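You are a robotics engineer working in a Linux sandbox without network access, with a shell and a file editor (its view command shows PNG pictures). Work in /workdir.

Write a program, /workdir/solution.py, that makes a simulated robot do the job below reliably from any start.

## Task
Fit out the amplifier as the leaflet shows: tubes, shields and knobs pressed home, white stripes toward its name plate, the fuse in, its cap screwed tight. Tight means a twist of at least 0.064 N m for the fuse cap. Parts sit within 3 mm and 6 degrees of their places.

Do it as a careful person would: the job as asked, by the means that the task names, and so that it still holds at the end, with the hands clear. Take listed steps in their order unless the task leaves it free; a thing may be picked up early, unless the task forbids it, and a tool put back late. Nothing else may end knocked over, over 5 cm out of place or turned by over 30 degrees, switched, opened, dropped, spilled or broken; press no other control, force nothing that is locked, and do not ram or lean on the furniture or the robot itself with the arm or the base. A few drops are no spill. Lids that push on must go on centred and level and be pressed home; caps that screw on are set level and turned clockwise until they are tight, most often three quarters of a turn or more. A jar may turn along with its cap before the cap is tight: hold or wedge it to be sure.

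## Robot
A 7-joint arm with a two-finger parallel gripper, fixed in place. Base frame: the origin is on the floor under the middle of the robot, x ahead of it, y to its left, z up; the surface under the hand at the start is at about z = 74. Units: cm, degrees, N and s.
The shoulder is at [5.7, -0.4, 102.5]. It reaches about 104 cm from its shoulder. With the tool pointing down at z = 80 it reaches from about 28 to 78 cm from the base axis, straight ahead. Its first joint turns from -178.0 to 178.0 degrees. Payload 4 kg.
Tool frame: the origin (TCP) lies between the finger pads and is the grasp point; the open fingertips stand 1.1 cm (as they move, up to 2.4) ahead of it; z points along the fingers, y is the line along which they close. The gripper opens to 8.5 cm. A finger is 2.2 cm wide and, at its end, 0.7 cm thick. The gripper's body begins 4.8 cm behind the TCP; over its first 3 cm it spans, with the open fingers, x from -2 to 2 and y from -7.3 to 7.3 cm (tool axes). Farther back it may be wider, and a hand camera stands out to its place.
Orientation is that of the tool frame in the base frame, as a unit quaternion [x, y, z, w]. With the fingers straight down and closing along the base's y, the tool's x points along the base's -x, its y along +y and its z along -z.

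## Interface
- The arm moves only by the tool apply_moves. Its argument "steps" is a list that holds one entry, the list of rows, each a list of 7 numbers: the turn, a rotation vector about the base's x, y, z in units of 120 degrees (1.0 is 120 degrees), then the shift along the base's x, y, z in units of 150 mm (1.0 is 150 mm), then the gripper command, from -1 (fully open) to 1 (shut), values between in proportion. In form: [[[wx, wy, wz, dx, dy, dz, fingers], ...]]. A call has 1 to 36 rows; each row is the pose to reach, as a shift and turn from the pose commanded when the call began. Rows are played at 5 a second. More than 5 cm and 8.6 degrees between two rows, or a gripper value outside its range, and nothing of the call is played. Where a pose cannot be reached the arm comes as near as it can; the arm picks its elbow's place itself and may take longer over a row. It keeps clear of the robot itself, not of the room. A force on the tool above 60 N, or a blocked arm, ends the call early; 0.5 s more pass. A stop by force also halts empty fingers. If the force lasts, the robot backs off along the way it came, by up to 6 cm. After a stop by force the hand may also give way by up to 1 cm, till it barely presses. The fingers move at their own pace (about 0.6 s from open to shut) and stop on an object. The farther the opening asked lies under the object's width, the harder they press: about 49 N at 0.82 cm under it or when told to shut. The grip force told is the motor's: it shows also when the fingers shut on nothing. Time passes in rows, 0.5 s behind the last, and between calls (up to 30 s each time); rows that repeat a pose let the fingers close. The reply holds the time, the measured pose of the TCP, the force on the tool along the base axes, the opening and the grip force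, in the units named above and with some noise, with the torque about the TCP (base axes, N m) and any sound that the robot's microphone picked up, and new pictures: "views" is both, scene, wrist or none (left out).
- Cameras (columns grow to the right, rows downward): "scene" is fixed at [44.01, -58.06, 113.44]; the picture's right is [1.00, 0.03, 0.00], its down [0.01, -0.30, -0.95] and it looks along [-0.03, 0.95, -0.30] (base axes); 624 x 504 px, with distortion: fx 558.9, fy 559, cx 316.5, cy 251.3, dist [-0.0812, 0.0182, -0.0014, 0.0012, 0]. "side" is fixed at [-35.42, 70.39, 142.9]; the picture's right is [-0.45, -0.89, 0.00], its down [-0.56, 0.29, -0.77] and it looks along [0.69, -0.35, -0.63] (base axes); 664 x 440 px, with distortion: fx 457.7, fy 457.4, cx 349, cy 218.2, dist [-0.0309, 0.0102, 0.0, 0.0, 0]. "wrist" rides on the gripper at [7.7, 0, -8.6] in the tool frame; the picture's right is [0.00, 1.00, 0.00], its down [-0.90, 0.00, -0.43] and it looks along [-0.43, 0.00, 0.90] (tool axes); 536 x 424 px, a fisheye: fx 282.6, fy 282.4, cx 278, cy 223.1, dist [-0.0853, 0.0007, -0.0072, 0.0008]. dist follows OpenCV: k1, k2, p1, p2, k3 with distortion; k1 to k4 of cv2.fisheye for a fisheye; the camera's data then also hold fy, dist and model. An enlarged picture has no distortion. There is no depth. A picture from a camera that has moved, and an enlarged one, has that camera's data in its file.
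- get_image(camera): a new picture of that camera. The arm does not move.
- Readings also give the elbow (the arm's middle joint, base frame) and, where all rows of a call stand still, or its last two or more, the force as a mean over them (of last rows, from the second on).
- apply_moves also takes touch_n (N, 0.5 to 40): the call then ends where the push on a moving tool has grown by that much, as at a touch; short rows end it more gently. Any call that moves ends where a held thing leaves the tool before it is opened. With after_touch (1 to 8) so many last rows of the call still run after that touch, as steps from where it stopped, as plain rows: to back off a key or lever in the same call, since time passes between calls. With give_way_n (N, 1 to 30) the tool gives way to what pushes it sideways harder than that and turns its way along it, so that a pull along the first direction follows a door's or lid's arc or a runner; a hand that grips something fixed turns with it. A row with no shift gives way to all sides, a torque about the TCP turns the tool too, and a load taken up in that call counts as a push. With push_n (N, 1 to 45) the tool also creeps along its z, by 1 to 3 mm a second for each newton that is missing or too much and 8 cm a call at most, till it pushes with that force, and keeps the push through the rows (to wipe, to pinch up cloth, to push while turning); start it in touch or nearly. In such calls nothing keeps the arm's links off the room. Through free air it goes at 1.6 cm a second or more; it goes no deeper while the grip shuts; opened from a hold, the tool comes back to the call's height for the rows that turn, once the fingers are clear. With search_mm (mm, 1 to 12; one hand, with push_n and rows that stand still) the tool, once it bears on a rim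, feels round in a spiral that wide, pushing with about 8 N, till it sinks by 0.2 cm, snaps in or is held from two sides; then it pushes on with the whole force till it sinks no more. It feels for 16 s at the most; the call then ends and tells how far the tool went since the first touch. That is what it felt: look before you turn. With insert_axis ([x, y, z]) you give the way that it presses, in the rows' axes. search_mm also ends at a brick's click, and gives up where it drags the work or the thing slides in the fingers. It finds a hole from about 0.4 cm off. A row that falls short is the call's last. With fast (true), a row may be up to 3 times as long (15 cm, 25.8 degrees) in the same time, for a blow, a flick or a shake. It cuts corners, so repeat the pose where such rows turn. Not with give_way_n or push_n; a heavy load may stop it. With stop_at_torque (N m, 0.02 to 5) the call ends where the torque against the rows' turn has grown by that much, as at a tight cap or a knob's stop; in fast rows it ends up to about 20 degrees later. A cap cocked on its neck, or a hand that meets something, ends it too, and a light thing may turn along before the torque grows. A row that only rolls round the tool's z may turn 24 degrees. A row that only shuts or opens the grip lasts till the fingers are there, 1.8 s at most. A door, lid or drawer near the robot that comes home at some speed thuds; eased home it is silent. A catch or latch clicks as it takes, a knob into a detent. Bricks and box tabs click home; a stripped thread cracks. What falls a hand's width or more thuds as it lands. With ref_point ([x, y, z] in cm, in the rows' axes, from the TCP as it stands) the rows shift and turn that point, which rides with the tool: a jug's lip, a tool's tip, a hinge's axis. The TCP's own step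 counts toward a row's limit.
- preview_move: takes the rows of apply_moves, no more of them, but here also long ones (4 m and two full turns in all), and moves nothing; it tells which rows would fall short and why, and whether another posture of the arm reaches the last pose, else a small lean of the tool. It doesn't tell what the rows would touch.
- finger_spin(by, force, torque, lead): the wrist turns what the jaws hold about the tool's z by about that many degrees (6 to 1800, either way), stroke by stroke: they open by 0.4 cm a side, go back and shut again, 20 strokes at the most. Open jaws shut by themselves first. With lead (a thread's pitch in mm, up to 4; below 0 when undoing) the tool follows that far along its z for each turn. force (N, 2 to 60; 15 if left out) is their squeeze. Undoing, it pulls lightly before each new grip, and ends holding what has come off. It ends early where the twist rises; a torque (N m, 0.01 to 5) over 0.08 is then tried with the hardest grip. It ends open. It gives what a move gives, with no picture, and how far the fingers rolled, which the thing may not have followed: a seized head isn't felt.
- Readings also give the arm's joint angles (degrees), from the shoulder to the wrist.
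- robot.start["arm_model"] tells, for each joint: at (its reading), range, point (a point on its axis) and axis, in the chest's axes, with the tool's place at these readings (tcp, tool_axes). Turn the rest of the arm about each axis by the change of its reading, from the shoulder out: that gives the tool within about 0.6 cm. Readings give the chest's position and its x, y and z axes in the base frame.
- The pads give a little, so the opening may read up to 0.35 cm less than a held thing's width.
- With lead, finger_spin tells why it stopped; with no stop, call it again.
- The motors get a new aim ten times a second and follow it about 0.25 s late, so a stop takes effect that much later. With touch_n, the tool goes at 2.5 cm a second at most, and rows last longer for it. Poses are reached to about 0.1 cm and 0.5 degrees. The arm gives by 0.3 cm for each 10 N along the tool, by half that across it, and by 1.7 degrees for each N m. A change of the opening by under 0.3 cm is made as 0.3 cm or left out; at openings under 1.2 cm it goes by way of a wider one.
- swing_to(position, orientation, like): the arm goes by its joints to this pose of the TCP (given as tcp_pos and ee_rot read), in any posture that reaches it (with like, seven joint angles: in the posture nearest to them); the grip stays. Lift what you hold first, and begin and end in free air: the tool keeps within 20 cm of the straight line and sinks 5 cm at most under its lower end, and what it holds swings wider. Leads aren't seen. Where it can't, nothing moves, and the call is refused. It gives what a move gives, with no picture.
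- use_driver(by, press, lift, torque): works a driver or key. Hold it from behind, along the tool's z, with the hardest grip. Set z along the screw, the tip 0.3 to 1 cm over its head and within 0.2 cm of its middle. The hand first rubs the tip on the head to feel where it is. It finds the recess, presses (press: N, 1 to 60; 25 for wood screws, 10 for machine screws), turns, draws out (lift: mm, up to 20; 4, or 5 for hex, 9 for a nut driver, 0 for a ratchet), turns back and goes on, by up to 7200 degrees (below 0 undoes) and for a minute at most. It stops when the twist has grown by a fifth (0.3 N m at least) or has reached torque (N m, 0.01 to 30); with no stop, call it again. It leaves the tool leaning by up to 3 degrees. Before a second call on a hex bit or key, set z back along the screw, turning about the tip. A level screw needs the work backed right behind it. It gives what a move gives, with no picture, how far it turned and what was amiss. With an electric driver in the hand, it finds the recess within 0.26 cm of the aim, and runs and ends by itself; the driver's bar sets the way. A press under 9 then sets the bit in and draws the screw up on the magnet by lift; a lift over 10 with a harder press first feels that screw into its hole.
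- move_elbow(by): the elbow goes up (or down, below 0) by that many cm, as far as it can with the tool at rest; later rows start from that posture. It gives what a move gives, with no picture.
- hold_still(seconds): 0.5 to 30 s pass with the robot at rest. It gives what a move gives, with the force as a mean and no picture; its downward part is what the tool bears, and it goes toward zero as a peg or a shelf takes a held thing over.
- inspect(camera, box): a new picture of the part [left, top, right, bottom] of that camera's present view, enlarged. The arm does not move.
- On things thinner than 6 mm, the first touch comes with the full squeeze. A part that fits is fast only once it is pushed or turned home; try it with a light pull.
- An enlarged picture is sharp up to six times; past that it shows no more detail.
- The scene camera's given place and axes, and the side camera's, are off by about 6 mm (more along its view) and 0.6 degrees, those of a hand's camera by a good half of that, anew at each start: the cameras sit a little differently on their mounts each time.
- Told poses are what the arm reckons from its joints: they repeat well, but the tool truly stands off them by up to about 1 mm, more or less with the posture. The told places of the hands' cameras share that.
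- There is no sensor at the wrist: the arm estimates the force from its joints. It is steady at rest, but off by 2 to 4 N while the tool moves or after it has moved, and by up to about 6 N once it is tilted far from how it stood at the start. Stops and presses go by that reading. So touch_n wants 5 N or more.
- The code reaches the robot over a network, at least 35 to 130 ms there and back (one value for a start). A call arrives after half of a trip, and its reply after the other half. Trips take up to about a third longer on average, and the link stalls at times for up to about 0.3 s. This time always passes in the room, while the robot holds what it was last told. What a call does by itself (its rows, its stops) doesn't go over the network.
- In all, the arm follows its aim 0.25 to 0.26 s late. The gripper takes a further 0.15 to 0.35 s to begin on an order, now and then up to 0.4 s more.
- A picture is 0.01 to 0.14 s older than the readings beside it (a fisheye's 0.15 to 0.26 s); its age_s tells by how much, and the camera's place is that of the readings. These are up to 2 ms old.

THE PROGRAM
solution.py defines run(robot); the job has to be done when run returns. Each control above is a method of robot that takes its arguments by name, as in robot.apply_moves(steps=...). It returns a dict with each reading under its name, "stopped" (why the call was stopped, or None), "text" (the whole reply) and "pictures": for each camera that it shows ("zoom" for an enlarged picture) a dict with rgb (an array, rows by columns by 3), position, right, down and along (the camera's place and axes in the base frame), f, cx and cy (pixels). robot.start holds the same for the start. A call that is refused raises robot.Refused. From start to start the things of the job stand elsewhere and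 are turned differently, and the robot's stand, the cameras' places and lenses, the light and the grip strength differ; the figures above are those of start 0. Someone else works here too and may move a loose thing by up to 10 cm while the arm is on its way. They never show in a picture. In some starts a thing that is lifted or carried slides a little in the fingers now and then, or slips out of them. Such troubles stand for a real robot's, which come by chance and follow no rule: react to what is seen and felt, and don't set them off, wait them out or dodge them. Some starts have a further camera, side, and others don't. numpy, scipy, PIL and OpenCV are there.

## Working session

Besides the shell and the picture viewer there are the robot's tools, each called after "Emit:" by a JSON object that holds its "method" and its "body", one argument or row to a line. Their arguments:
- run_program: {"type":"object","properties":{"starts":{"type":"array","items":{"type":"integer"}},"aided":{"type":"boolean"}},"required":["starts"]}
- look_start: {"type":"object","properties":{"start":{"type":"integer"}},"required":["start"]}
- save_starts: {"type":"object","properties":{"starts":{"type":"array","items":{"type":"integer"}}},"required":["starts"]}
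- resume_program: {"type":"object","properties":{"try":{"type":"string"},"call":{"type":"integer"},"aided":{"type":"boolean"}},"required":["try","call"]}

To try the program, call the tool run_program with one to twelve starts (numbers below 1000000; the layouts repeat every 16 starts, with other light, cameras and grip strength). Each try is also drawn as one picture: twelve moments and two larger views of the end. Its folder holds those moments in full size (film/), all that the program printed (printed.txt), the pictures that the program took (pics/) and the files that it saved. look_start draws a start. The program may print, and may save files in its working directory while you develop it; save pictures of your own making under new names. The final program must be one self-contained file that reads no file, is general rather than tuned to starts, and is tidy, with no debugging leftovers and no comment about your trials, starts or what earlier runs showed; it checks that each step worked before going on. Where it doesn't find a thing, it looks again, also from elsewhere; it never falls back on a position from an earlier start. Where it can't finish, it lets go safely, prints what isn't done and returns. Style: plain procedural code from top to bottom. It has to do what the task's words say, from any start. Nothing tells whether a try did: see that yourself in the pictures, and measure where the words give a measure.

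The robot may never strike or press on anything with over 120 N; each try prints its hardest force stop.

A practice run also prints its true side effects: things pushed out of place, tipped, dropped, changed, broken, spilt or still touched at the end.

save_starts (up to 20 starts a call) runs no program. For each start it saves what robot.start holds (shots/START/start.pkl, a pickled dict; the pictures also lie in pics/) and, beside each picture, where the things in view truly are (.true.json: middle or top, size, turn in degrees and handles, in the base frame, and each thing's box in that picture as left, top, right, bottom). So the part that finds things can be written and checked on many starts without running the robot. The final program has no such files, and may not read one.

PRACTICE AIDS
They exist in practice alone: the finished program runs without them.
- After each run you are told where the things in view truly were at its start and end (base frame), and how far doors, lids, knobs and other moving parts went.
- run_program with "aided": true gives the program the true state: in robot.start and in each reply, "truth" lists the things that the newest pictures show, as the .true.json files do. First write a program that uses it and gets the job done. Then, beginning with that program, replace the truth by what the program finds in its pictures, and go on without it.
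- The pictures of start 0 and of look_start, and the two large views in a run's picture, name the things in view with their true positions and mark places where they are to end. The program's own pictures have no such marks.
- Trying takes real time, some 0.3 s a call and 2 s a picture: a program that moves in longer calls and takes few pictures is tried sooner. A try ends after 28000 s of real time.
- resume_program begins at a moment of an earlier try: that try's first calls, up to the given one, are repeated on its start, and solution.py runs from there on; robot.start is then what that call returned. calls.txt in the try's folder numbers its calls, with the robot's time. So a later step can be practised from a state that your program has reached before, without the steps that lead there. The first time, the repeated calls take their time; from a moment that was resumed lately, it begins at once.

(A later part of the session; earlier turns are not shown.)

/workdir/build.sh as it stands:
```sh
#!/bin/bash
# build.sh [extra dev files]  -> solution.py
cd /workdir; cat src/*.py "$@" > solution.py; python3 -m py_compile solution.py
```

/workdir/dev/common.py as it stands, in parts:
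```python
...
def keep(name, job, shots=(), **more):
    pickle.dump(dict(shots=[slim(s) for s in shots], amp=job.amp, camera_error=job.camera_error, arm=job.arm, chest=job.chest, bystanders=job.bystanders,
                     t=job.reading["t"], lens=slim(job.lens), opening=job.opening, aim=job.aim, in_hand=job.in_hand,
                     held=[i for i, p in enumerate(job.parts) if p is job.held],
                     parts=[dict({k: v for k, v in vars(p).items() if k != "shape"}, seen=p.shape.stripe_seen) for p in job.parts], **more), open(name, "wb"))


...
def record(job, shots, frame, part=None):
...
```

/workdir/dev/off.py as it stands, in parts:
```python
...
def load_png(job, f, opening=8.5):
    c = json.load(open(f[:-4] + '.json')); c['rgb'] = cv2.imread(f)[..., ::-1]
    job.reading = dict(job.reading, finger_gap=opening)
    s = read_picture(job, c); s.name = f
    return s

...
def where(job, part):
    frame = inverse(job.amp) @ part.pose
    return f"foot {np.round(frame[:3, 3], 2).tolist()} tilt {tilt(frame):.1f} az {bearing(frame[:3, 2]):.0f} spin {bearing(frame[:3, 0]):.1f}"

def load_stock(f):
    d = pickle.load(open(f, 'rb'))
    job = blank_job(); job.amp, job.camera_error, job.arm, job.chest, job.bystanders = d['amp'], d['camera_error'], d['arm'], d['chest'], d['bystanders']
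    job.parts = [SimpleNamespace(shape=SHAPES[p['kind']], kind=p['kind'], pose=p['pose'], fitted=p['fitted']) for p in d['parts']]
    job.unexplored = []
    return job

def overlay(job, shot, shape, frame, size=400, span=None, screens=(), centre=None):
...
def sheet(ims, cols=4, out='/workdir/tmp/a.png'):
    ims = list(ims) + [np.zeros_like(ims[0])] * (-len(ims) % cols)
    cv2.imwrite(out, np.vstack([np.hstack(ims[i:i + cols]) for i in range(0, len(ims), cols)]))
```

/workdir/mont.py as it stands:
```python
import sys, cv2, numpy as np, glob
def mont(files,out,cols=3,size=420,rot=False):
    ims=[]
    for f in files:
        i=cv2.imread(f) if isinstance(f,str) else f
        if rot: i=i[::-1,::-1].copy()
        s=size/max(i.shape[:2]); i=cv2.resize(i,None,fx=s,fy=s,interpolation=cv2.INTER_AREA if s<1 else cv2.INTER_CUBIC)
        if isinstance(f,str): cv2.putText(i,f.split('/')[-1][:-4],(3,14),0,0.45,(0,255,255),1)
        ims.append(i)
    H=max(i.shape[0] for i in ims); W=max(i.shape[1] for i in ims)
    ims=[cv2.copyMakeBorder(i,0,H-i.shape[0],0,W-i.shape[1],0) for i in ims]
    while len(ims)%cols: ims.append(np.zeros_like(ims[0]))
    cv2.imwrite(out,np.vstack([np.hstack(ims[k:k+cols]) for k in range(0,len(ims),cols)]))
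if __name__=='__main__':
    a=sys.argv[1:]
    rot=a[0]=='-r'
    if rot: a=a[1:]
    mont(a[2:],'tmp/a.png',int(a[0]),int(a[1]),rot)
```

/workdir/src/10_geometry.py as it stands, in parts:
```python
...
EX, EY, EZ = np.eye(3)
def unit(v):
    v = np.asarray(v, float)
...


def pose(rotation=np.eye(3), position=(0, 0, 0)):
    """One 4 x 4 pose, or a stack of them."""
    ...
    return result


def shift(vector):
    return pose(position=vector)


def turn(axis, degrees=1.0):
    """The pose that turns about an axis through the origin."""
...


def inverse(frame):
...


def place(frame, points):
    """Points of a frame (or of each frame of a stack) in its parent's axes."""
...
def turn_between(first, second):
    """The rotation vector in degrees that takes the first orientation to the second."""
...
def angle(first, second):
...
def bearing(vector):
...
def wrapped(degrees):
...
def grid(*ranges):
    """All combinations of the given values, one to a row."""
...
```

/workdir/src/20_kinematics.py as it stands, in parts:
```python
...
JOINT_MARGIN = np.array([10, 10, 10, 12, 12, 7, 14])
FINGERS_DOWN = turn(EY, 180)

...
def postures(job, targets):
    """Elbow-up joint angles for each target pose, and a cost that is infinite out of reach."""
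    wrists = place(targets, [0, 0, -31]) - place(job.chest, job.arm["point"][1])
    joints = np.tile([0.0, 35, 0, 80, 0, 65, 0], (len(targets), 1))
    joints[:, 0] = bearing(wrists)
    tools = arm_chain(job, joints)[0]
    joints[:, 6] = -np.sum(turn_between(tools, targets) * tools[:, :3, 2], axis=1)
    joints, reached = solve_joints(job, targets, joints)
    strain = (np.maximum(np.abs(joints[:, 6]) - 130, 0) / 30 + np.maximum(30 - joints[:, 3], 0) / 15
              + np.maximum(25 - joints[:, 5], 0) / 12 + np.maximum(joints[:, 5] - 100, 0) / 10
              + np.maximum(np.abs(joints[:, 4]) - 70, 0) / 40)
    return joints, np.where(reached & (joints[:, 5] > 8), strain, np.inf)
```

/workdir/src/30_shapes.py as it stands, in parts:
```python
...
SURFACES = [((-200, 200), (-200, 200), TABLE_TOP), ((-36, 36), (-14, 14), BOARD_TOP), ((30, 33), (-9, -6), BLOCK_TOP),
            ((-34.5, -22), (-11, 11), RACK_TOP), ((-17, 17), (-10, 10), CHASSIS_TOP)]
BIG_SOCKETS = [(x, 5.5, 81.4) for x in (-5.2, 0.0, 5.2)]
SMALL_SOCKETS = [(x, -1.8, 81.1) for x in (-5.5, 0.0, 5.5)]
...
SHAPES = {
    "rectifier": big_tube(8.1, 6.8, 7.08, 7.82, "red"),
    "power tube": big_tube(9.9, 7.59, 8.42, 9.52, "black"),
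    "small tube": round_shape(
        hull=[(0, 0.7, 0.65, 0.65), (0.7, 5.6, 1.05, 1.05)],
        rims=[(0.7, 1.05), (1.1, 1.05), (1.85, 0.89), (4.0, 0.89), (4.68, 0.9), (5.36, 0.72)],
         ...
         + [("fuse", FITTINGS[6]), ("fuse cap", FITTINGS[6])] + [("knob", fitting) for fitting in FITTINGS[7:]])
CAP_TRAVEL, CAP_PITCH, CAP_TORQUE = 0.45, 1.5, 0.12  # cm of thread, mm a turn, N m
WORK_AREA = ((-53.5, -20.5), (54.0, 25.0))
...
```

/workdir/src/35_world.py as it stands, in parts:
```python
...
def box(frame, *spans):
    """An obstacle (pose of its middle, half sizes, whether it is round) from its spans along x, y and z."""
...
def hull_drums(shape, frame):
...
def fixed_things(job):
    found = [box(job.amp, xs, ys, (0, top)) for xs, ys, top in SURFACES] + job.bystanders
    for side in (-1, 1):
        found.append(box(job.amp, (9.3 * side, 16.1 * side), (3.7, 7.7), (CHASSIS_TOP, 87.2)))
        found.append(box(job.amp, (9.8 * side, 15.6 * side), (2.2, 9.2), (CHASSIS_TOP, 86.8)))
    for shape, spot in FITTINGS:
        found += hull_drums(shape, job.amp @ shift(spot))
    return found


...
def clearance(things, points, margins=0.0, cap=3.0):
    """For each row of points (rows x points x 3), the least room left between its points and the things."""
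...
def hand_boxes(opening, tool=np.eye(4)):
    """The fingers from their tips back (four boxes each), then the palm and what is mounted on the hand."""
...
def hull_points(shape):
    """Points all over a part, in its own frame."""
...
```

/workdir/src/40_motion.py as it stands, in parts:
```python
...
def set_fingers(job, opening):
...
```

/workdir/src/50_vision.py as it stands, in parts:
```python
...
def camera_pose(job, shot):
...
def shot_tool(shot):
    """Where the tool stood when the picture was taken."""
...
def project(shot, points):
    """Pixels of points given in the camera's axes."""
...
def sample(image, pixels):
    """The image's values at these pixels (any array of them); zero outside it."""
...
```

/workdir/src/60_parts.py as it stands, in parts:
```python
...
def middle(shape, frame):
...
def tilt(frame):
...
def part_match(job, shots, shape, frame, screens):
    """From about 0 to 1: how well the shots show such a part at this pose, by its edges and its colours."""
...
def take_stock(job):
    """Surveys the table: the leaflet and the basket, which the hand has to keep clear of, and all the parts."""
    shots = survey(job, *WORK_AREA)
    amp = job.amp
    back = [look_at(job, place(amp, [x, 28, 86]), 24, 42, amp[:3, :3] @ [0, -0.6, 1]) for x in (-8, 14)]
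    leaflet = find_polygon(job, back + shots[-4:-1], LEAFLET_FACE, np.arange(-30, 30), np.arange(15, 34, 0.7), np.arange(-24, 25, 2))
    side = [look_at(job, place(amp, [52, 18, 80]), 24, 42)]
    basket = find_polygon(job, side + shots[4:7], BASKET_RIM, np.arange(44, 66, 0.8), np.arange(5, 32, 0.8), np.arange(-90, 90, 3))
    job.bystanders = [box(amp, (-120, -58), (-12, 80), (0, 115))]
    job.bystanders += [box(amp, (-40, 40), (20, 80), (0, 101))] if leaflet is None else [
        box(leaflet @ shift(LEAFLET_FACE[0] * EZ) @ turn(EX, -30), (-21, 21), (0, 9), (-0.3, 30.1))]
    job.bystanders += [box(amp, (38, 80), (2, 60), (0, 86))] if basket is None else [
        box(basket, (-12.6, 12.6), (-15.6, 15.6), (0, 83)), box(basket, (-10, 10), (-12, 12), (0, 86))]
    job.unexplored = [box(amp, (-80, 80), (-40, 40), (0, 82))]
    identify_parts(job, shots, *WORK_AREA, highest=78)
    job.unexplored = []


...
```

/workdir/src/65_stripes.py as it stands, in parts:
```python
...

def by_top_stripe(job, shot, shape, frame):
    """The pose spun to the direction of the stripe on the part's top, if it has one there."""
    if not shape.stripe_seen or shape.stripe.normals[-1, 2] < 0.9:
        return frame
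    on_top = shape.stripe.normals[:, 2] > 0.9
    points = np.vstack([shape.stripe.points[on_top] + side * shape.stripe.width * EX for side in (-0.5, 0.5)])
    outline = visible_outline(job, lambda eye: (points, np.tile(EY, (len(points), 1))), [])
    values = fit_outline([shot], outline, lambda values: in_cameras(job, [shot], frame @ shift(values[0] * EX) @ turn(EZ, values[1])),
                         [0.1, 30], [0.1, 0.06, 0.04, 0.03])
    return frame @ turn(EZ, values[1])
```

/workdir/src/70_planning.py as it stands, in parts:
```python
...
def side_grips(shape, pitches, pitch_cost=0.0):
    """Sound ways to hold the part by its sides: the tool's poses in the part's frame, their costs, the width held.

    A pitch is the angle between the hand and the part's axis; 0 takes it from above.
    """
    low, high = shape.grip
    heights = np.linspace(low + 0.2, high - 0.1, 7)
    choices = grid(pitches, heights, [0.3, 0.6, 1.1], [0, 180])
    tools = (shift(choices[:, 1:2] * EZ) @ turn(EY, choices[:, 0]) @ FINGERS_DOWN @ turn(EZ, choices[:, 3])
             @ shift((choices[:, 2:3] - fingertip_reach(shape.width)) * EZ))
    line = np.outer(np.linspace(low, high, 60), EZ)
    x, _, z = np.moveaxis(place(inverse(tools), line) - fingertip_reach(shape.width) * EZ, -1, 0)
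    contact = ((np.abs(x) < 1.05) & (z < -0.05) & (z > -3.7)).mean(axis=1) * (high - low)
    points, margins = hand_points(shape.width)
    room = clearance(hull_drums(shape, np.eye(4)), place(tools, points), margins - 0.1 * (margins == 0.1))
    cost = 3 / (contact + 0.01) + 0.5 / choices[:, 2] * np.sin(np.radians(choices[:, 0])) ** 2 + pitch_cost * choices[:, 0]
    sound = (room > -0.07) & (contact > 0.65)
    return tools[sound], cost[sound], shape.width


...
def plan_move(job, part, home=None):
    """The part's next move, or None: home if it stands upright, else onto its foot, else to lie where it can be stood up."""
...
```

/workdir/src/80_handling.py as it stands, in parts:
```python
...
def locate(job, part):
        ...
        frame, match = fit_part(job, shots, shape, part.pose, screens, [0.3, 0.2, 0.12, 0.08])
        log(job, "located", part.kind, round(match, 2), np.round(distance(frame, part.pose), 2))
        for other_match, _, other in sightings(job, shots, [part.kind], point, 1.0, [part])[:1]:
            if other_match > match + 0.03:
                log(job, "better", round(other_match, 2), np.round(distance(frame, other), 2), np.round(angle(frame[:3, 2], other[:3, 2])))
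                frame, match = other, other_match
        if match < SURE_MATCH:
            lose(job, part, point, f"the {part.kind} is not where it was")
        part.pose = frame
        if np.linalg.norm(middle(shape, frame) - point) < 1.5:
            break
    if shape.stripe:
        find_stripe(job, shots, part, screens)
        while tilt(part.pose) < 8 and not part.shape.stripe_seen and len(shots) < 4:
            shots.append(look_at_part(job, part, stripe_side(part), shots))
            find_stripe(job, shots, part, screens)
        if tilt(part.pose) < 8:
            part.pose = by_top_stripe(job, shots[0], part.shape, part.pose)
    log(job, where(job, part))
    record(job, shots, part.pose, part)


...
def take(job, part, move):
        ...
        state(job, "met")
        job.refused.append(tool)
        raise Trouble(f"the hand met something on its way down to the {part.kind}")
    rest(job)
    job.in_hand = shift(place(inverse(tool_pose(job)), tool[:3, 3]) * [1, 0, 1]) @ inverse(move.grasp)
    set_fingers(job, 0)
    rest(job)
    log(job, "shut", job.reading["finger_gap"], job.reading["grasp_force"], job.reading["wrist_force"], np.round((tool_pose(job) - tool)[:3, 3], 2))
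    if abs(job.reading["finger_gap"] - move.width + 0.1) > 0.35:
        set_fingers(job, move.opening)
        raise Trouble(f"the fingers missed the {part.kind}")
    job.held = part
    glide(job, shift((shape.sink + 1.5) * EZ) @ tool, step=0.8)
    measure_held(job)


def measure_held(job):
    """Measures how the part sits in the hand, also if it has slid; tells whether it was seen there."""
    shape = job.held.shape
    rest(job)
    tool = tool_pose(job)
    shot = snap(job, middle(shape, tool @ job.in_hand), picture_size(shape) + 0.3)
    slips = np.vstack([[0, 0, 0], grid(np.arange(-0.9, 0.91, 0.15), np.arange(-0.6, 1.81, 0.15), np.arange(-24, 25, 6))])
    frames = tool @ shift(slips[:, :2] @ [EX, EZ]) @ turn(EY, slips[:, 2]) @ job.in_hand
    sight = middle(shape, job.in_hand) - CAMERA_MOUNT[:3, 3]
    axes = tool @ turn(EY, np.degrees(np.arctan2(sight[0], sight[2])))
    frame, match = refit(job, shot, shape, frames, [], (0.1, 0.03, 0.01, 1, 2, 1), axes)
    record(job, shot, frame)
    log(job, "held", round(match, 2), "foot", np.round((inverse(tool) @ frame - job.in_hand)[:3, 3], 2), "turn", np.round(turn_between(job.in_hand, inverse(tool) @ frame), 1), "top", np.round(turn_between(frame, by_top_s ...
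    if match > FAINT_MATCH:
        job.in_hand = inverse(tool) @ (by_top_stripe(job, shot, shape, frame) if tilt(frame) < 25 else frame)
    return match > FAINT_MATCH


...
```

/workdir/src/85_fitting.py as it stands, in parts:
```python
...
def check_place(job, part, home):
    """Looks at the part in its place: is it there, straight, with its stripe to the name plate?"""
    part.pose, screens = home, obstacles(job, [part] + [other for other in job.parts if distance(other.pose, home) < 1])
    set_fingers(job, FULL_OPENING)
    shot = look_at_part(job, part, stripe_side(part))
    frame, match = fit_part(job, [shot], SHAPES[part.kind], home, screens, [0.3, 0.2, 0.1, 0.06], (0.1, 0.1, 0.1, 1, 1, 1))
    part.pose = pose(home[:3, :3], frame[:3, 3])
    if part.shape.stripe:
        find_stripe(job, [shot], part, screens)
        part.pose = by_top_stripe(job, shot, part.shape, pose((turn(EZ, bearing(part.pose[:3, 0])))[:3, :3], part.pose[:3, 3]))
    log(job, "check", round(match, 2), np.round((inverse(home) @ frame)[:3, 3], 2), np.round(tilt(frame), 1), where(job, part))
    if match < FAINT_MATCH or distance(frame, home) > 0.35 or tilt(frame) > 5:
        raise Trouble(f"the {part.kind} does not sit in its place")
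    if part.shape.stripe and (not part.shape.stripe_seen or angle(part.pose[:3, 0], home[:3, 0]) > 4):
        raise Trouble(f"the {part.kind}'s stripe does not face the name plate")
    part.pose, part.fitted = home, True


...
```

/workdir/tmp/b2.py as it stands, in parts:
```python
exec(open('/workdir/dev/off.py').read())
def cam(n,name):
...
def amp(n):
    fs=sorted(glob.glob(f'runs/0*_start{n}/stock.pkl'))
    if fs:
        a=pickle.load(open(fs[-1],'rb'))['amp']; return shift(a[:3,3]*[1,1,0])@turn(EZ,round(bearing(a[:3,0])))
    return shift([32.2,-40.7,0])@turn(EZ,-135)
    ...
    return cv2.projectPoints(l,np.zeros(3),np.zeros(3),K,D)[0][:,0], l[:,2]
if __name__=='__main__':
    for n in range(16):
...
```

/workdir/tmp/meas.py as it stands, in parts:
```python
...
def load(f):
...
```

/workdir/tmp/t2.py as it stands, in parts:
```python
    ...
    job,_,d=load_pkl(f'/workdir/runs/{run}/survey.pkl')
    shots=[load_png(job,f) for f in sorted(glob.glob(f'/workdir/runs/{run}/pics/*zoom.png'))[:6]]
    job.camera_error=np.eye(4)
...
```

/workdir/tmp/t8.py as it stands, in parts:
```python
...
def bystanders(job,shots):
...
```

```bash
cd /workdir
cat > tmp/k1.py <<'E'
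exec(open('/workdir/dev/off.py').read())
def rec_shots(job, run, r):
    fs=sorted(glob.glob(f'{run}/pics/*zoom.png'), key=lambda f:int(f.split('/')[-1].split('_')[0]))
    return [load_png(job,f,r['gap']) for f in fs[r['n']-r['count']:r['n']]]
if __name__=='__main__':
  ims=[]
  for run in sorted(glob.glob('runs/019_*')):
    job=load_stock(run+'/stock.pkl')
    for r in pickle.load(open(run+'/records.pkl','rb')):
        if r['kind']=='knob' and r['true'] and r['true']['tilt']<8:
            shots=rec_shots(job,run,r); t=r['true']
            shape=SimpleNamespace(**{**vars(SHAPES['knob']),'stripe_seen':True})
            tops=[round(float(wrapped(bearing(by_top_stripe(job,s,shape,r['frame'])[:3,0])-t['yaw'])),1) for s in shots]
            print(run[-2:], r['t'], 'held' if r['held'] else '    ', len(shots), 'off',middle(shape,r['frame'])-t['centre'], 'tilt',round(tilt(r['frame']),1),t['tilt'],'spin err',round(wrapped(bearing(r['frame'][:3,0])-t['yaw']),1), tops)
            im=overlay(job,shots[0],shape,r['frame'],size=260,span=1.7); cv2.putText(im,f"{run[-2:]} {r['t']:.0f} {tops[0]}",(3,14),0,0.5,(0,255,255)); ims.append(im)
  sheet(ims[:36],6)
E
python3 tmp/k1.py
```

```text
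16 1263.0      2 off [-0.02  0.1  -0.02] tilt 1.6 0 spin err 0.8 [0.8, -2.0]
16 1268.6      1 off [-0.04  0.12 -0.02] tilt 1.6 0 spin err -0.2 [-3.4]
16 1276.1 held 1 off [-0.03  0.08 -0.03] tilt 1.5 0 spin err -0.2 [-2.6]
16 1279.7 held 1 off [-0.    0.06 -0.14] tilt 0.1 2 spin err -2.0 [-1.5]
16 1308.6      2 off [ 0.    0.11 -0.04] tilt 1.2 0 spin err 1.0 [0.9, 3.3]
16 1317.9      1 off [ 0.01  0.13 -0.03] tilt 1.2 0 spin err 1.9 [2.6]
16 1325.5 held 1 off [ 0.01  0.14 -0.05] tilt 1.5 0 spin err 2.0 [2.9]
16 1338.9 held 1 off [-0.01 -0.17 -0.4 ] tilt 0.3 1 spin err 1.8 [0.9]
18 1185.8      2 off [ 0.01 -0.04 -0.04] tilt 0.5 0 spin err 0.5 [0.2, 4.1]
18 1192.6      1 off [ 0.01 -0.04 -0.03] tilt 0.5 0 spin err 1.4 [3.6]
18 1199.9 held 1 off [-0.01 -0.02 -0.07] tilt 1.1 0 spin err 0.7 [3.0]
18 1203.4 held 1 off [-0.05 -0.07 -0.06] tilt 0.4 1 spin err 3.3 [3.3]
18 1230.8      2 off [ 0.04 -0.03  0.01] tilt 0.6 0 spin err 1.3 [1.3, 4.7]
18 1236.8      1 off [0.04 0.   0.01] tilt 0.6 0 spin err 1.1 [1.5]
18 1244.1 held 1 off [ 0.02  0.04 -0.03] tilt 0.5 0 spin err 1.4 [2.1]
18 1247.8 held 1 off [-0.02  0.04 -0.04] tilt 0.6 0 spin err 2.3 [1.5]
20 1310.7      2 off [-0.1   0.13  0.04] tilt 2.0 0 spin err 1.9 [1.9, 4.1]
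20 1327.6      1 off [-0.05  0.12  0.04] tilt 2.0 0 spin err 0.8 [-0.6]
20 1335.0 held 1 off [-0.01  0.15 -0.02] tilt 2.2 0 spin err 0.8 [-1.1]
20 1344.6 held 1 off [-0.09  0.05 -0.17] tilt 0.3 2 spin err -1.0 [-0.5]
22 1332.8      2 off [-0.03  0.03 -0.03] tilt 1.7 0 spin err 1.7 [1.7, -0.1]
22 1346.4      1 off [-0.04  0.03 -0.03] tilt 1.7 0 spin err 1.6 [0.9]
22 1353.5 held 1 off [-0.01 -0.01 -0.08] tilt 2.2 0 spin err 1.2 [-0.4]
22 1360.2 held 1 off [-0.02  0.04 -0.06] tilt 0.2 2 spin err 0.1 [-0.1]
22 1392.1      2 off [-0.02  0.04  0.01] tilt 1.7 0 spin err -0.3 [-0.3, -0.6]
22 1431.8      2 off [ 0.    0.07 -0.03] tilt 2.1 0 spin err -1.7 [-1.7, -1.4]
22 1445.5      1 off [-0.04 -0.01 -0.03] tilt 2.1 0 spin err -1.2 [-2.7]
22 1452.8 held 1 off [-0.05  0.01 -0.11] tilt 1.6 0 spin err -1.3 [-2.1]
22 1466.8 held 1 off [ 0.    0.06 -0.1 ] tilt 1.1 2 spin err -2.0 [-5.2]
22 1496.2      2 off [-0.03  0.03 -0.09] tilt 2.3 0 spin err 1.5 [1.4, -0.4]
22 1507.0      1 off [-0.01  0.03 -0.09] tilt 2.3 0 spin err 0.6 [-0.2]
22 1514.2 held 1 off [ 0.03  0.03 -0.06] tilt 2.5 0 spin err 0.6 [-0.2]
22 1516.3 held 1 off [ 0.01  0.09 -0.1 ] tilt 0.5 3 spin err 0.0 [2.1]
```

View /workdir/tmp/a.png

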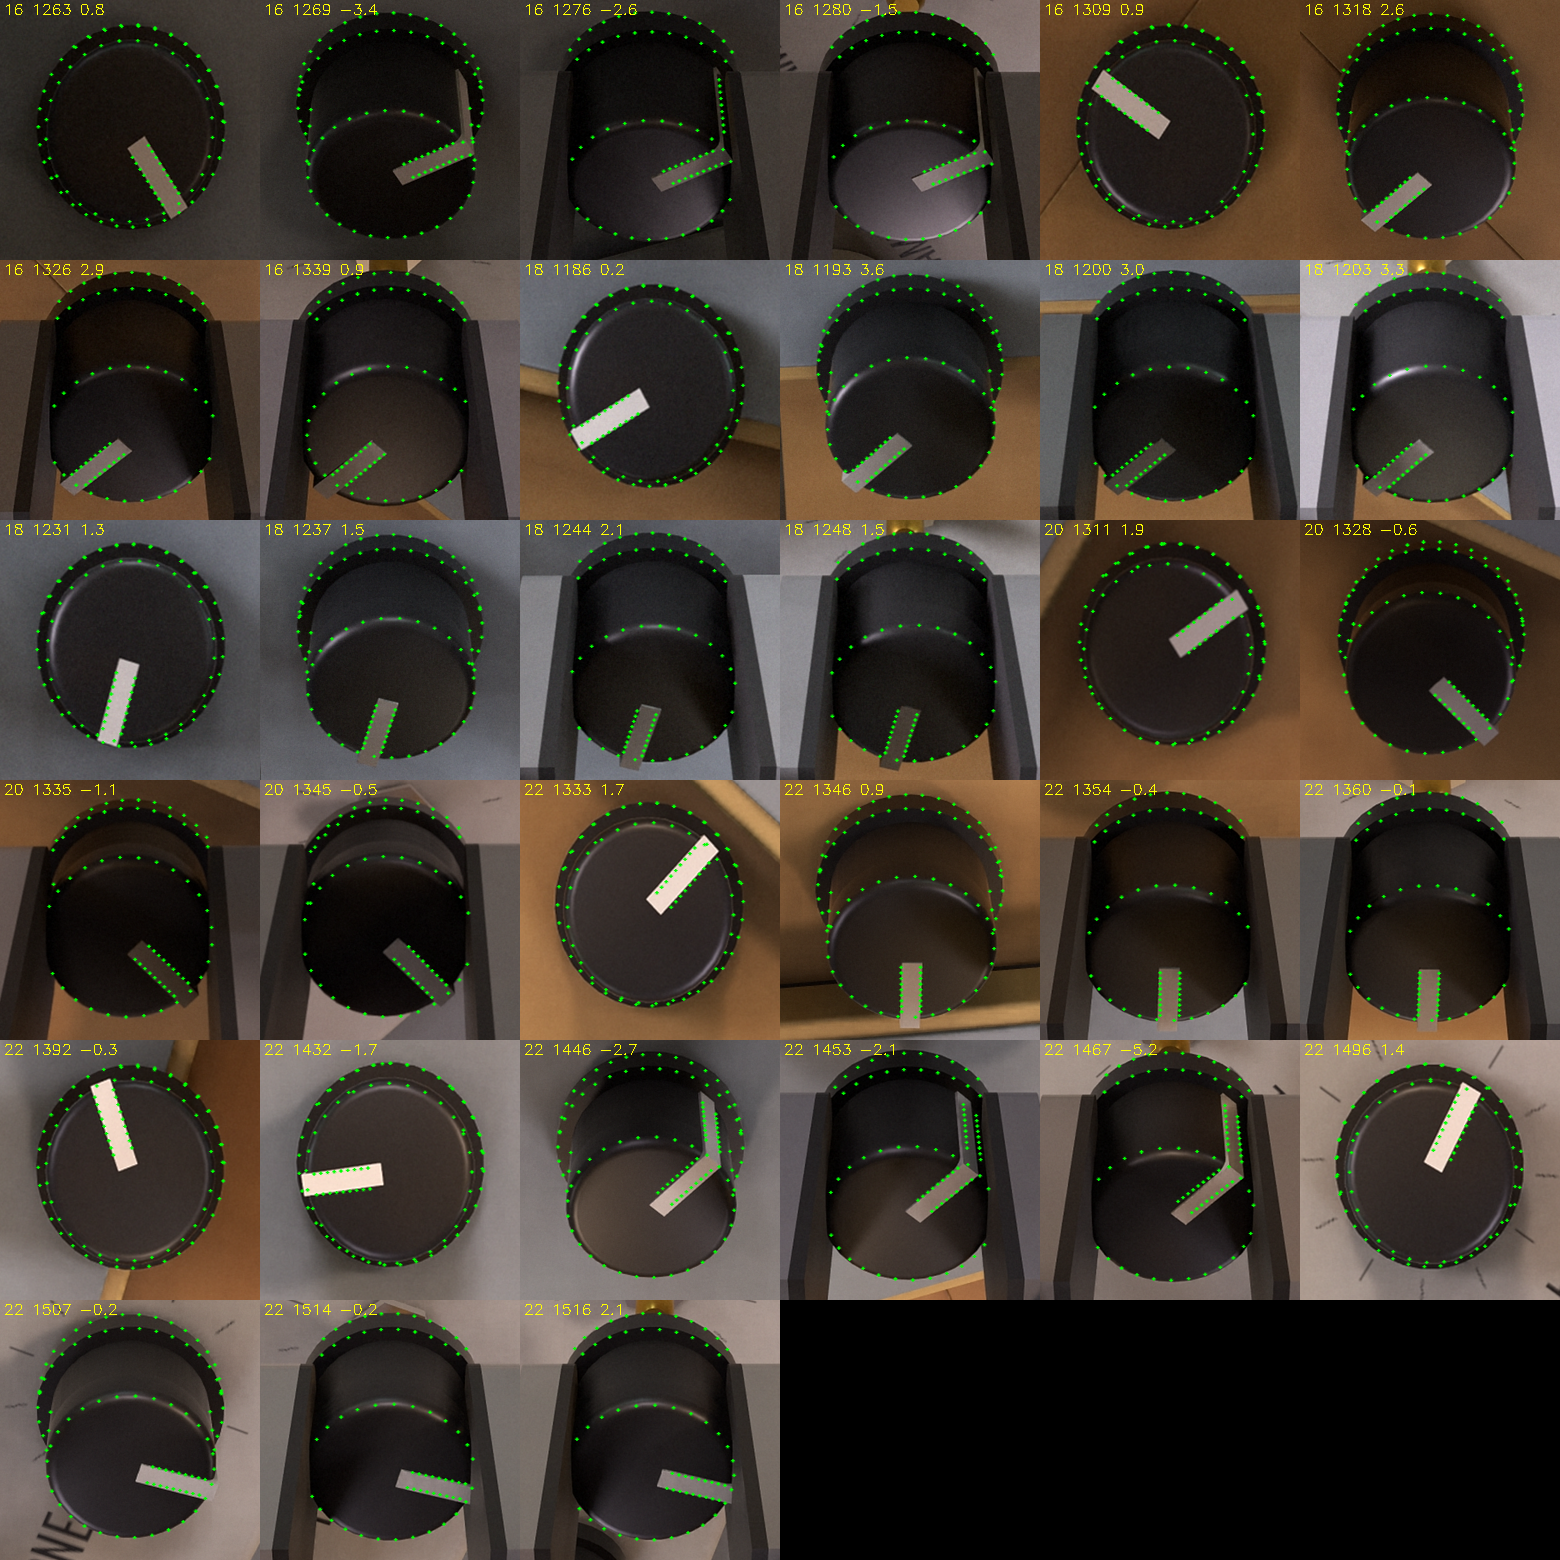

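```bash
cd /workdir && cat > tmp/k2.py <<'E'
__name__='x'
exec(open('/workdir/tmp/k1.py').read())
def top2(job, shot, shape, frame):
    across, along = np.linspace(-0.3, 0.3, 61), np.linspace(-0.88, -0.2, 25)
    spots = place(inverse(camera_pose(job, shot)) @ frame, grid(across, along, [shape.length]))
    white = sample(shot.rgb.min(axis=2), project(shot, spots)).reshape(len(across), -1)
    weight = np.clip((white - white.min(axis=0)) / (np.ptp(white, axis=0) + 1) - 0.35, 1e-6, 0.3)
    slope = np.polyfit(along, across @ weight / weight.sum(axis=0), 1)[0]
    return frame @ turn(EZ, -np.degrees(np.arctan(slope)))
E1=[];E2=[]
for run in sorted(glob.glob('runs/019_*')):
    job=load_stock(run+'/stock.pkl')
    for r in pickle.load(open(run+'/records.pkl','rb')):
        if r['kind']=='knob' and r['true'] and r['true']['tilt']<8:
            shots=rec_shots(job,run,r); t=r['true']
            shape=SimpleNamespace(**{**vars(SHAPES['knob']),'stripe_seen':True})
            f=r['frame']
            if t['tilt']==0:
                f=pose(turn(EZ,bearing(f[:3,0]))[:3,:3],middle(shape,f)-shape.length/2*EZ)
            a=[round(float(wrapped(bearing(by_top_stripe(job,s,shape,f)[:3,0])-t['yaw'])),1) for s in shots]
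            b=[round(float(wrapped(bearing(top2(job,s,shape,f)[:3,0])-t['yaw'])),1) for s in shots]
            E1+=a;E2+=b
            print(run[-2:], r['t'], 'held' if r['held'] else '    ', a, b)
print(np.std(E1),np.mean(E1),np.std(E2),np.mean(E2))
E
python3 tmp/k2.py
```

```text
16 1263.0      [-0.7, -3.0] [-0.3, -0.2]
16 1268.6      [-4.5] [-0.4]
16 1276.1 held [-3.8] [1.2]
16 1279.7 held [-1.5] [2.7]
16 1308.6      [1.7, 3.0] [0.5, 0.3]
16 1317.9      [2.4] [0.3]
16 1325.5 held [2.6] [0.5]
16 1338.9 held [0.9] [5.6]
18 1185.8      [1.2, 3.9] [0.3, 0.2]
18 1192.6      [3.6] [0.4]
18 1199.9 held [3.1] [0.4]
18 1203.4 held [3.3] [8.1]
18 1230.8      [1.4, 4.3] [-0.3, -0.3]
18 1236.8      [1.5] [-0.0]
18 1244.1 held [2.2] [-0.3]
18 1247.8 held [1.8] [-0.1]
20 1310.7      [1.5, 4.6] [-0.2, -0.2]
20 1327.6      [-2.0] [-0.2]
20 1335.0 held [-2.1] [-0.4]
20 1344.6 held [-0.5] [0.0]
22 1332.8      [1.2, -2.4] [-0.3, -0.3]
22 1346.4      [-0.1] [-0.5]
22 1353.5 held [-1.8] [-0.2]
22 1360.2 held [-0.1] [2.0]
22 1392.1      [0.7, 0.9] [0.0, -0.1]
22 1431.8      [-1.2, 1.2] [0.0, 0.1]
22 1445.5      [-1.7] [0.4]
22 1452.8 held [-0.3] [0.5]
22 1466.8 held [-5.2] [1.0]
22 1496.2      [0.3, -3.7] [-0.4, -0.3]
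22 1507.0      [-3.5] [-0.4]
22 1514.2 held [-4.1] [-0.5]
22 1516.3 held [2.1] [-0.4]
2.5601604966695906 0.1714285714285714 1.5924923064278036 0.4333333333333334
```

```bash
cd /workdir && grep -A14 "^1325.5" runs/019_start16/log.txt | cut -c1-170 | tail -14; python3 - <<'E'
import re
def sub(f,a,b,n=1):
    s=open(f).read(); assert s.count(a)>=1,(f,a); open(f,'w').write(s.replace(a,b) if n==0 else s.replace(a,b,n))
s=open('src/65_stripes.py').read()
s=s[:s.index('def by_top_stripe')]+'''def stood_straight(job, shot, shape, frame):
    """The pose of a standing part set plumb, and spun to the middle line of the stripe on its top if it has one there."""
    frame = shift(middle(shape, frame) - shape.length / 2 * EZ) @ turn(EZ, bearing(frame[:3, 0]))
    if not shape.stripe_seen or shape.stripe.normals[-1, 2] < 0.9:
        return frame
    across, along = np.linspace(-0.3, 0.3, 61), np.linspace(-0.88, -0.2, 25)
    spots = place(inverse(camera_pose(job, shot)) @ frame, grid(across, along, [shape.length]))
    white = sample(shot.rgb.min(axis=2), project(shot, spots)).reshape(len(across), -1)
    weight = np.clip((white - white.min(axis=0)) / (np.ptp(white, axis=0) + 1) - 0.35, 1e-6, 0.3)
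    slope = np.polyfit(along, across @ weight / weight.sum(axis=0), 1)[0]
    return frame @ turn(EZ, -np.degrees(np.arctan(slope)) if abs(slope) < 0.18 else 0)


'''
open('src/65_stripes.py','w').write(s)
sub('src/80_handling.py','''        if tilt(part.pose) < 8:
            part.pose = by_top_stripe(job, shots[0], part.shape, part.pose)
''','''    if tilt(part.pose) < 8:
        part.pose = stood_straight(job, shots[0], part.shape, part.pose)
''')
sub('src/80_handling.py','''    part.pose = frame
    record(job, shot, frame, part)
''','''    part.pose = stood_straight(job, shot, shape, frame) if tilt(frame) < 8 else frame
    record(job, shot, part.pose, part)
''')
sub('src/80_handling.py',''', "top", np.round(turn_between(frame, by_top_stripe(job, shot, shape, frame))[2], 1))''',')')
sub('src/80_handling.py','''inverse(tool) @ (by_top_stripe(job, shot, shape, frame) if tilt(frame) < 25 else frame)''','inverse(tool) @ frame')
sub('src/80_handling.py','''(0.1, 0.03, 0.01, 1, 2, 1), axes)''','''(0.1, 0.03, 0.01, 0.7, 2, 0.7), axes)''')
sub('src/80_handling.py','''    if abs(job.reading["finger_gap"] - move.width + 0.1) > 0.35:
        set_fingers(job, move.opening)
''','''    if not move.width - 0.45 < job.reading["finger_gap"] < max(move.width, 2 * shape.radius) + 0.25:
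        job.refused.append(tool)
        set_fingers(job, move.opening)
''')
sub('src/85_fitting.py','''        part.pose = by_top_stripe(job, shot, part.shape, pose((turn(EZ, bearing(part.pose[:3, 0])))[:3, :3], part.pose[:3, 3]))
''','''        part.pose = stood_straight(job, shot, part.shape, part.pose)
''')
sub('src/70_planning.py','''    room = clearance(hull_drums(shape, np.eye(4)), place(tools, points), margins - 0.1 * (margins == 0.1))
''','''    room = np.minimum(clearance(hull_drums(shape, np.eye(4)), place(tools, points), margins - 0.1 * (margins == 0.1)),
                      clearance(hand_boxes(shape.width)[:4], place(inverse(tools), hull_points(shape))))
''')
sub('src/60_parts.py','''    job.bystanders = [box(amp, (-120, -58), (-12, 80), (0, 115))]
''','''    job.bystanders = []
''')
sub('src/35_world.py','''    found = [box(job.amp, xs, ys, (0, top)) for xs, ys, top in SURFACES] + job.bystanders
''','''    found = [box(job.amp, xs, ys, (0, top)) for xs, ys, top in SURFACES + FURNITURE] + job.bystanders
''')
sub('src/30_shapes.py','''BIG_SOCKETS =''','''FURNITURE = [((-200, -54.5), (-200, -19.8), 89.5), ((-200, -60), (-8, 80), 112)]  # the cabinet and plant by the table
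BIG_SOCKETS =''')
sub('src/30_shapes.py','0.45, 1.5, 0.12','0.45, 1.5, 0.15')
sub('src/20_kinematics.py','''    strain = (np.maximum(np.abs(joints[:, 6]) - 130, 0) / 30 + np.maximum(30 - joints[:, 3], 0) / 15
              + np.maximum(25 - joints[:, 5], 0) / 12 + np.maximum(joints[:, 5] - 100, 0) / 10
              + np.maximum(np.abs(joints[:, 4]) - 70, 0) / 40)
    return joints, np.where(reached & (joints[:, 5] > 8), strain, np.inf)
''','''    low, high, slack = EASY_JOINTS.T
    strain = np.sum(np.abs(joints - np.clip(joints, low, high)) / slack, axis=1)
    return joints, np.where(reached & (joints[:, 5] > 8) & (joints[:, 0] < 116), strain, np.inf)
''')
sub('src/20_kinematics.py','''FINGERS_DOWN =''','''# For each joint, the range that it works well in and how many degrees beyond it cost one unit.
# Past the first joint's range, the upper arm has to dodge the mast on the robot's stand.
EASY_JOINTS = np.array([[-120, 100, 6], [-90, 90, 30], [-60, 60, 30], [30, 150, 15], [-70, 70, 40], [25, 100, 11],
                        [-130, 130, 30]])
FINGERS_DOWN =''')
E
grep -n "by_top_stripe" src/*.py; cat > tmp/p1.py <<'E'
exec(open('/workdir/dev/off.py').read())
def keep(*a,**k): pass
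for kind in SHAPES:
    for p in ([0],[35,45,55,63,70],[45, 60, 75, 90, 105, 120, 135]):
        t,c,w=side_grips(SHAPES[kind],p); print(kind,len(t),np.unique(np.round(angle(t[:,:3,2],-EZ)),return_counts=True), round(c.min(),2))
for n in [0,1,2,3,4,5,6,8,9,10,11,12,13,14,15]:
    job=load_stock(sorted(glob.glob(f'runs/0*_start{n}/stock.pkl'))[-1]); job.bystanders=job.bystanders[1:]
    out=[]
    for part in job.parts:
        if tilt(part.pose)>8 and (part.kind in('knob',) or part.shape.holes):
            m=plan_move(job,part)
            out.append(f"{part.kind} {np.round(place(inverse(job.amp),middle(part.shape,part.pose))[:2])} t{tilt(part.pose):.0f} -> "+('NONE' if m is None else f"p{angle(m.grasp[:3,2],-EZ):.0f} c{m.cost:.1f} t{tilt(m.goal):.0f}"))
    print(n,' | '.join(out),flush=True)
E
time python3 tmp/p1.py
```

```text
1325.5       truth: off [ 0.01  0.14 -0.05] tilt 2 0 yaw 141 139.0
1325.5 held 0.53 foot [0.01 0.01 0.  ] turn [ 0.2  0.4 -0.1] top 0.9
1338.9       truth: off [-0.01 -0.17 -0.4 ] tilt 0 1 yaw -45 -47.0
1338.9 held 0.29 foot [ 0.  -0.   0.3] turn [-0.  -0.   0.1] top -0.9
1344.9 touch [13.64, -7.25, 80.24] F [2.0, -1.7, 1.2] T [-0.32, -0.25, 0.0] gap 2.05 stop: None []
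1346.7 push 14 [13.66, -7.23, 80.19] F [-0.6, -2.9, 13.4] T [-0.3, -0.14, -0.01] gap 2.05 stop: None []
1348.4 push 22 [13.65, -7.25, 80.07] F [-2.7, -3.3, 21.4] T [-0.43, -0.07, -0.06] gap 2.05 stop: None ['heard: snap']
1350.0 unloaded [13.65, -7.24, 80.07] F [1.8, -1.1, 2.6] T [-0.36, -0.24, -0.06] gap 2.05 stop: None []
1361.3 stripe [ 1.13 -0.02  8.16]
1361.3 check 0.61 [-0.05  0.01 -0.01] 0.1 foot [13.45, -7.2, 80.49] tilt 0.0 az 0 spin -0.8
rectifier 18 (array([0.]), array([18])) 0.92
rectifier 184 (array([35., 45., 55., 63., 70.]), array([20, 40, 40, 42, 42])) 1.1
rectifier 288 (array([ 45.,  60.,  75.,  90., 105., 120., 135.]), array([40, 40, 42, 42, 42, 42, 40])) 1.24
power tube 14 (array([0.]), array([14])) 0.97
power tube 180 (array([35., 45., 55., 63., 70.]), array([16, 40, 40, 42, 42])) 1.16
power tube 288 (array([ 45.,  60.,  75.,  90., 105., 120., 135.]), array([40, 40, 42, 42, 42, 42, 40])) 1.23
small tube 28 (array([0.]), array([28])) 1.07
small tube 198 (array([35., 45., 55., 63., 70.]), array([34, 40, 40, 42, 42])) 1.14
small tube 288 (array([ 45.,  60.,  75.,  90., 105., 120., 135.]), array([40, 40, 42, 42, 42, 42, 40])) 1.25
shield 24 (array([0.]), array([24])) 0.84
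shield 194 (array([35., 45., 55., 63., 70.]), array([30, 40, 40, 42, 42])) 1.13
shield 288 (array([ 45.,  60.,  75.,  90., 105., 120., 135.]), array([40, 40, 42, 42, 42, 42, 40])) 1.23
fuse 36 (array([0.]), array([36])) 0.93
fuse 202 (array([35., 45., 55., 63., 70.]), array([40, 40, 40, 40, 42])) 1.15
fuse 288 (array([ 45.,  60.,  75.,  90., 105., 120., 135.]), array([40, 40, 42, 42, 42, 42, 40])) 1.27
fuse cap 40 (array([0.]), array([40])) 1.07
fuse cap 204 (array([35., 45., 55., 63., 70.]), array([40, 40, 40, 42, 42])) 1.22
fuse cap 288 (array([ 45.,  60.,  75.,  90., 105., 120., 135.]), array([40, 40, 42, 42, 42, 42, 40])) 1.29
knob 22 (array([0.]), array([22])) 2.29
knob 44 (array([35., 45., 55., 63., 70.]), array([14, 10,  6,  6,  8])) 2.64
knob 44 (array([ 45.,  60.,  75.,  90., 105.]), array([10,  6,  8, 12,  8])) 2.71
0 rectifier [-47.   1.] t90 -> p90 c4.7 t90
1 rectifier [-45.   4.] t90 -> p45 c11.7 t0
2 rectifier [-42.   3.] t90 -> p105 c6.5 t90 | power tube [-46. -13.] t89 -> p90 c6.6 t90
3 power tube [-21. -13.] t91 -> p90 c5.7 t90 | rectifier [-41.   5.] t90 -> p105 c7.1 t90
4 knob [ 15. -16.] t98 -> p105 c7.0 t90 | rectifier [-42.   6.] t89 -> p55 c10.7 t0 | power tube [-47.  -9.] t89 -> p90 c6.4 t90
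5 knob [39. -9.] t100 -> p90 c6.3 t90 | rectifier [-41.   7.] t89 -> p45 c8.1 t0
6 power tube [-20. -14.] t89 -> p63 c9.2 t0 | rectifier [-46.   5.] t90 -> p55 c7.5 t0
8 power tube [-29. -14.] t89 -> p90 c8.2 t90 | rectifier [-40.   5.] t90 -> p75 c6.2 t90
9 power tube [-26. -13.] t91 -> p90 c8.4 t90 | rectifier [-39.   7.] t91 -> p70 c11.3 t0
10 power tube [-20. -11.] t89 -> p90 c5.9 t90 | rectifier [-39.   6.] t90 -> p75 c6.7 t90
11 power tube [-27. -13.] t89 -> p90 c7.3 t90 | rectifier [-40.   0.] t89 -> p55 c10.4 t0
12 power tube [-28. -13.] t90 -> p90 c7.4 t90 | rectifier [-39.   3.] t94 -> p70 c11.1 t0
13 power tube [-29. -13.] t90 -> p90 c8.2 t90 | rectifier [-38.   7.] t90 -> p105 c9.2 t90 | knob [ 3. 15.] t32 -> p45 c9.3 t0
14 knob [18. 14.] t24 -> p0 c7.1 t0 | rectifier [-45.   9.] t89 -> p55 c9.7 t0 | power tube [-46. -13.] t90 -> p63 c11.9 t0
15 power tube [-35. -15.] t76 -> p55 c9.0 t0 | rectifier [-41.   8.] t89 -> p90 c7.8 t90
real	0m44.521s
user	0m52.928s
sys	0m0.404s
```

```bash
cd /workdir && cat > dev/slides.py <<'E'
"""python3 dev/slides.py 019 : true motion of held parts relative to the tool between in-hand pictures"""
exec(open('/workdir/dev/off.py').read())
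for run in sorted(sum((glob.glob(f'/workdir/runs/{a}_*') for a in sys.argv[1:]),[])):
    last=None; rows=[]
    for r in pickle.load(open(run+'/records.pkl','rb')):
        if r['held'] and r['true']:
            c=place(inverse(r['tool']),r['true']['centre']); e=middle(SHAPES[r['kind']],inverse(r['tool'])@r['frame'])
            if last is not None:
                rows.append(c-last[0])
                if np.linalg.norm(c-last[0])>0.22 or np.linalg.norm(e-c)>0.25 or abs(tilt(r['frame'])-r['true']['tilt'])>3.5:
                    print(run[-12:],r['t'],r['kind'],'true move',c-last[0],'est move',e-last[1],'err',e-c,'tilt',round(tilt(r['frame'])),r['true']['tilt'],'yaw',round(bearing(r['frame'][:3,0])),r['true']['yaw'])
            elif np.linalg.norm(e-c)>0.22: print(run[-12:],r['t'],r['kind'],'first err',e-c,'tilt',round(tilt(r['frame'])),r['true']['tilt'])
            last=(c,e)
        else: last=None
    print(run[-12:],len(rows),np.std(rows,axis=0))
E
python3 dev/slides.py 019; ./build.sh dev/common.py
```

```text
/019_start16 1338.9 knob true move [ 0.03 -0.02 -0.04] est move [ 0.  -0.   0.3] err [-0.16 -0.01  0.4 ] tilt 0 1 yaw -45 -47.0
/019_start16 21 [0.04 0.05 0.06]
/019_start18 915.9 shield true move [-0.16 -0.19  0.04] est move [-0.07 -0.03 -0.05] err [ 0.05  0.05 -0.09] tilt 0 0 yaw 0 -165.0
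/019_start18 19 [0.07 0.1  0.06]
/019_start20 744.7 shield true move [ 0.01  0.03 -0.17] est move [-0.03 -0.02 -0.02] err [-0.13 -0.1   0.26] tilt 1 1 yaw -120 74.0
/019_start20 945.0 shield true move [-0.15 -0.06 -0.08] est move [ 0.05 -0.    0.04] err [ 0.26  0.03 -0.  ] tilt 0 0 yaw 86 -83.0
/019_start20 1167.9 fuse cap true move [-0.19 -0.07  0.55] est move [-0.16  0.02  0.75] err [-0.11  0.05  0.13] tilt 0 1 yaw 15 -179.0
/019_start20 19 [0.1  0.05 0.14]
/019_start22 21 [0.04 0.04 0.03]
```

```bash
cd /workdir && cat > tmp/k3.py <<'E'
__name__='x'
exec(open('/workdir/tmp/k1.py').read())
run='runs/019_start16'; job=load_stock(run+'/stock.pkl'); ims=[]
for r in pickle.load(open(run+'/records.pkl','rb')):
    if r['t'] in (1325.5,1338.9):
        s=rec_shots(job,run,r)[0]; shape=SimpleNamespace(**{**vars(SHAPES['knob']),'stripe_seen':True})
        old=r['tool']@r['in_hand']
        print(inverse(r['tool'])@shot_tool(s), r['in_hand'][:3,3], (inverse(r['tool'])@r['frame'])[:3,3])
        for f in (old,r['frame']):
            print(part_match(job,[s],shape,f,[]))
            ims.append(overlay(job,s,shape,f,size=400,span=2.2,centre=middle(shape,old)))
sheet(ims,4)
E
python3 tmp/k3.py
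```

```text
[[ 1.   -0.    0.   -0.1 ]
 [ 0.    1.    0.    0.03]
 [-0.   -0.    1.   -0.01]
 [ 0.    0.    0.    1.  ]] [-0.05  0.    3.01] [-0.04  0.01  3.01]
0.5112390960681906
0.5257517768289132
[[ 1.    0.   -0.    0.09]
 [-0.    1.   -0.   -0.03]
 [ 0.    0.    1.    0.  ]
 [ 0.    0.    0.    1.  ]] [-0.04  0.01  3.01] [-0.04  0.01  3.31]
-0.006924489018974578
0.2930246345269508
```

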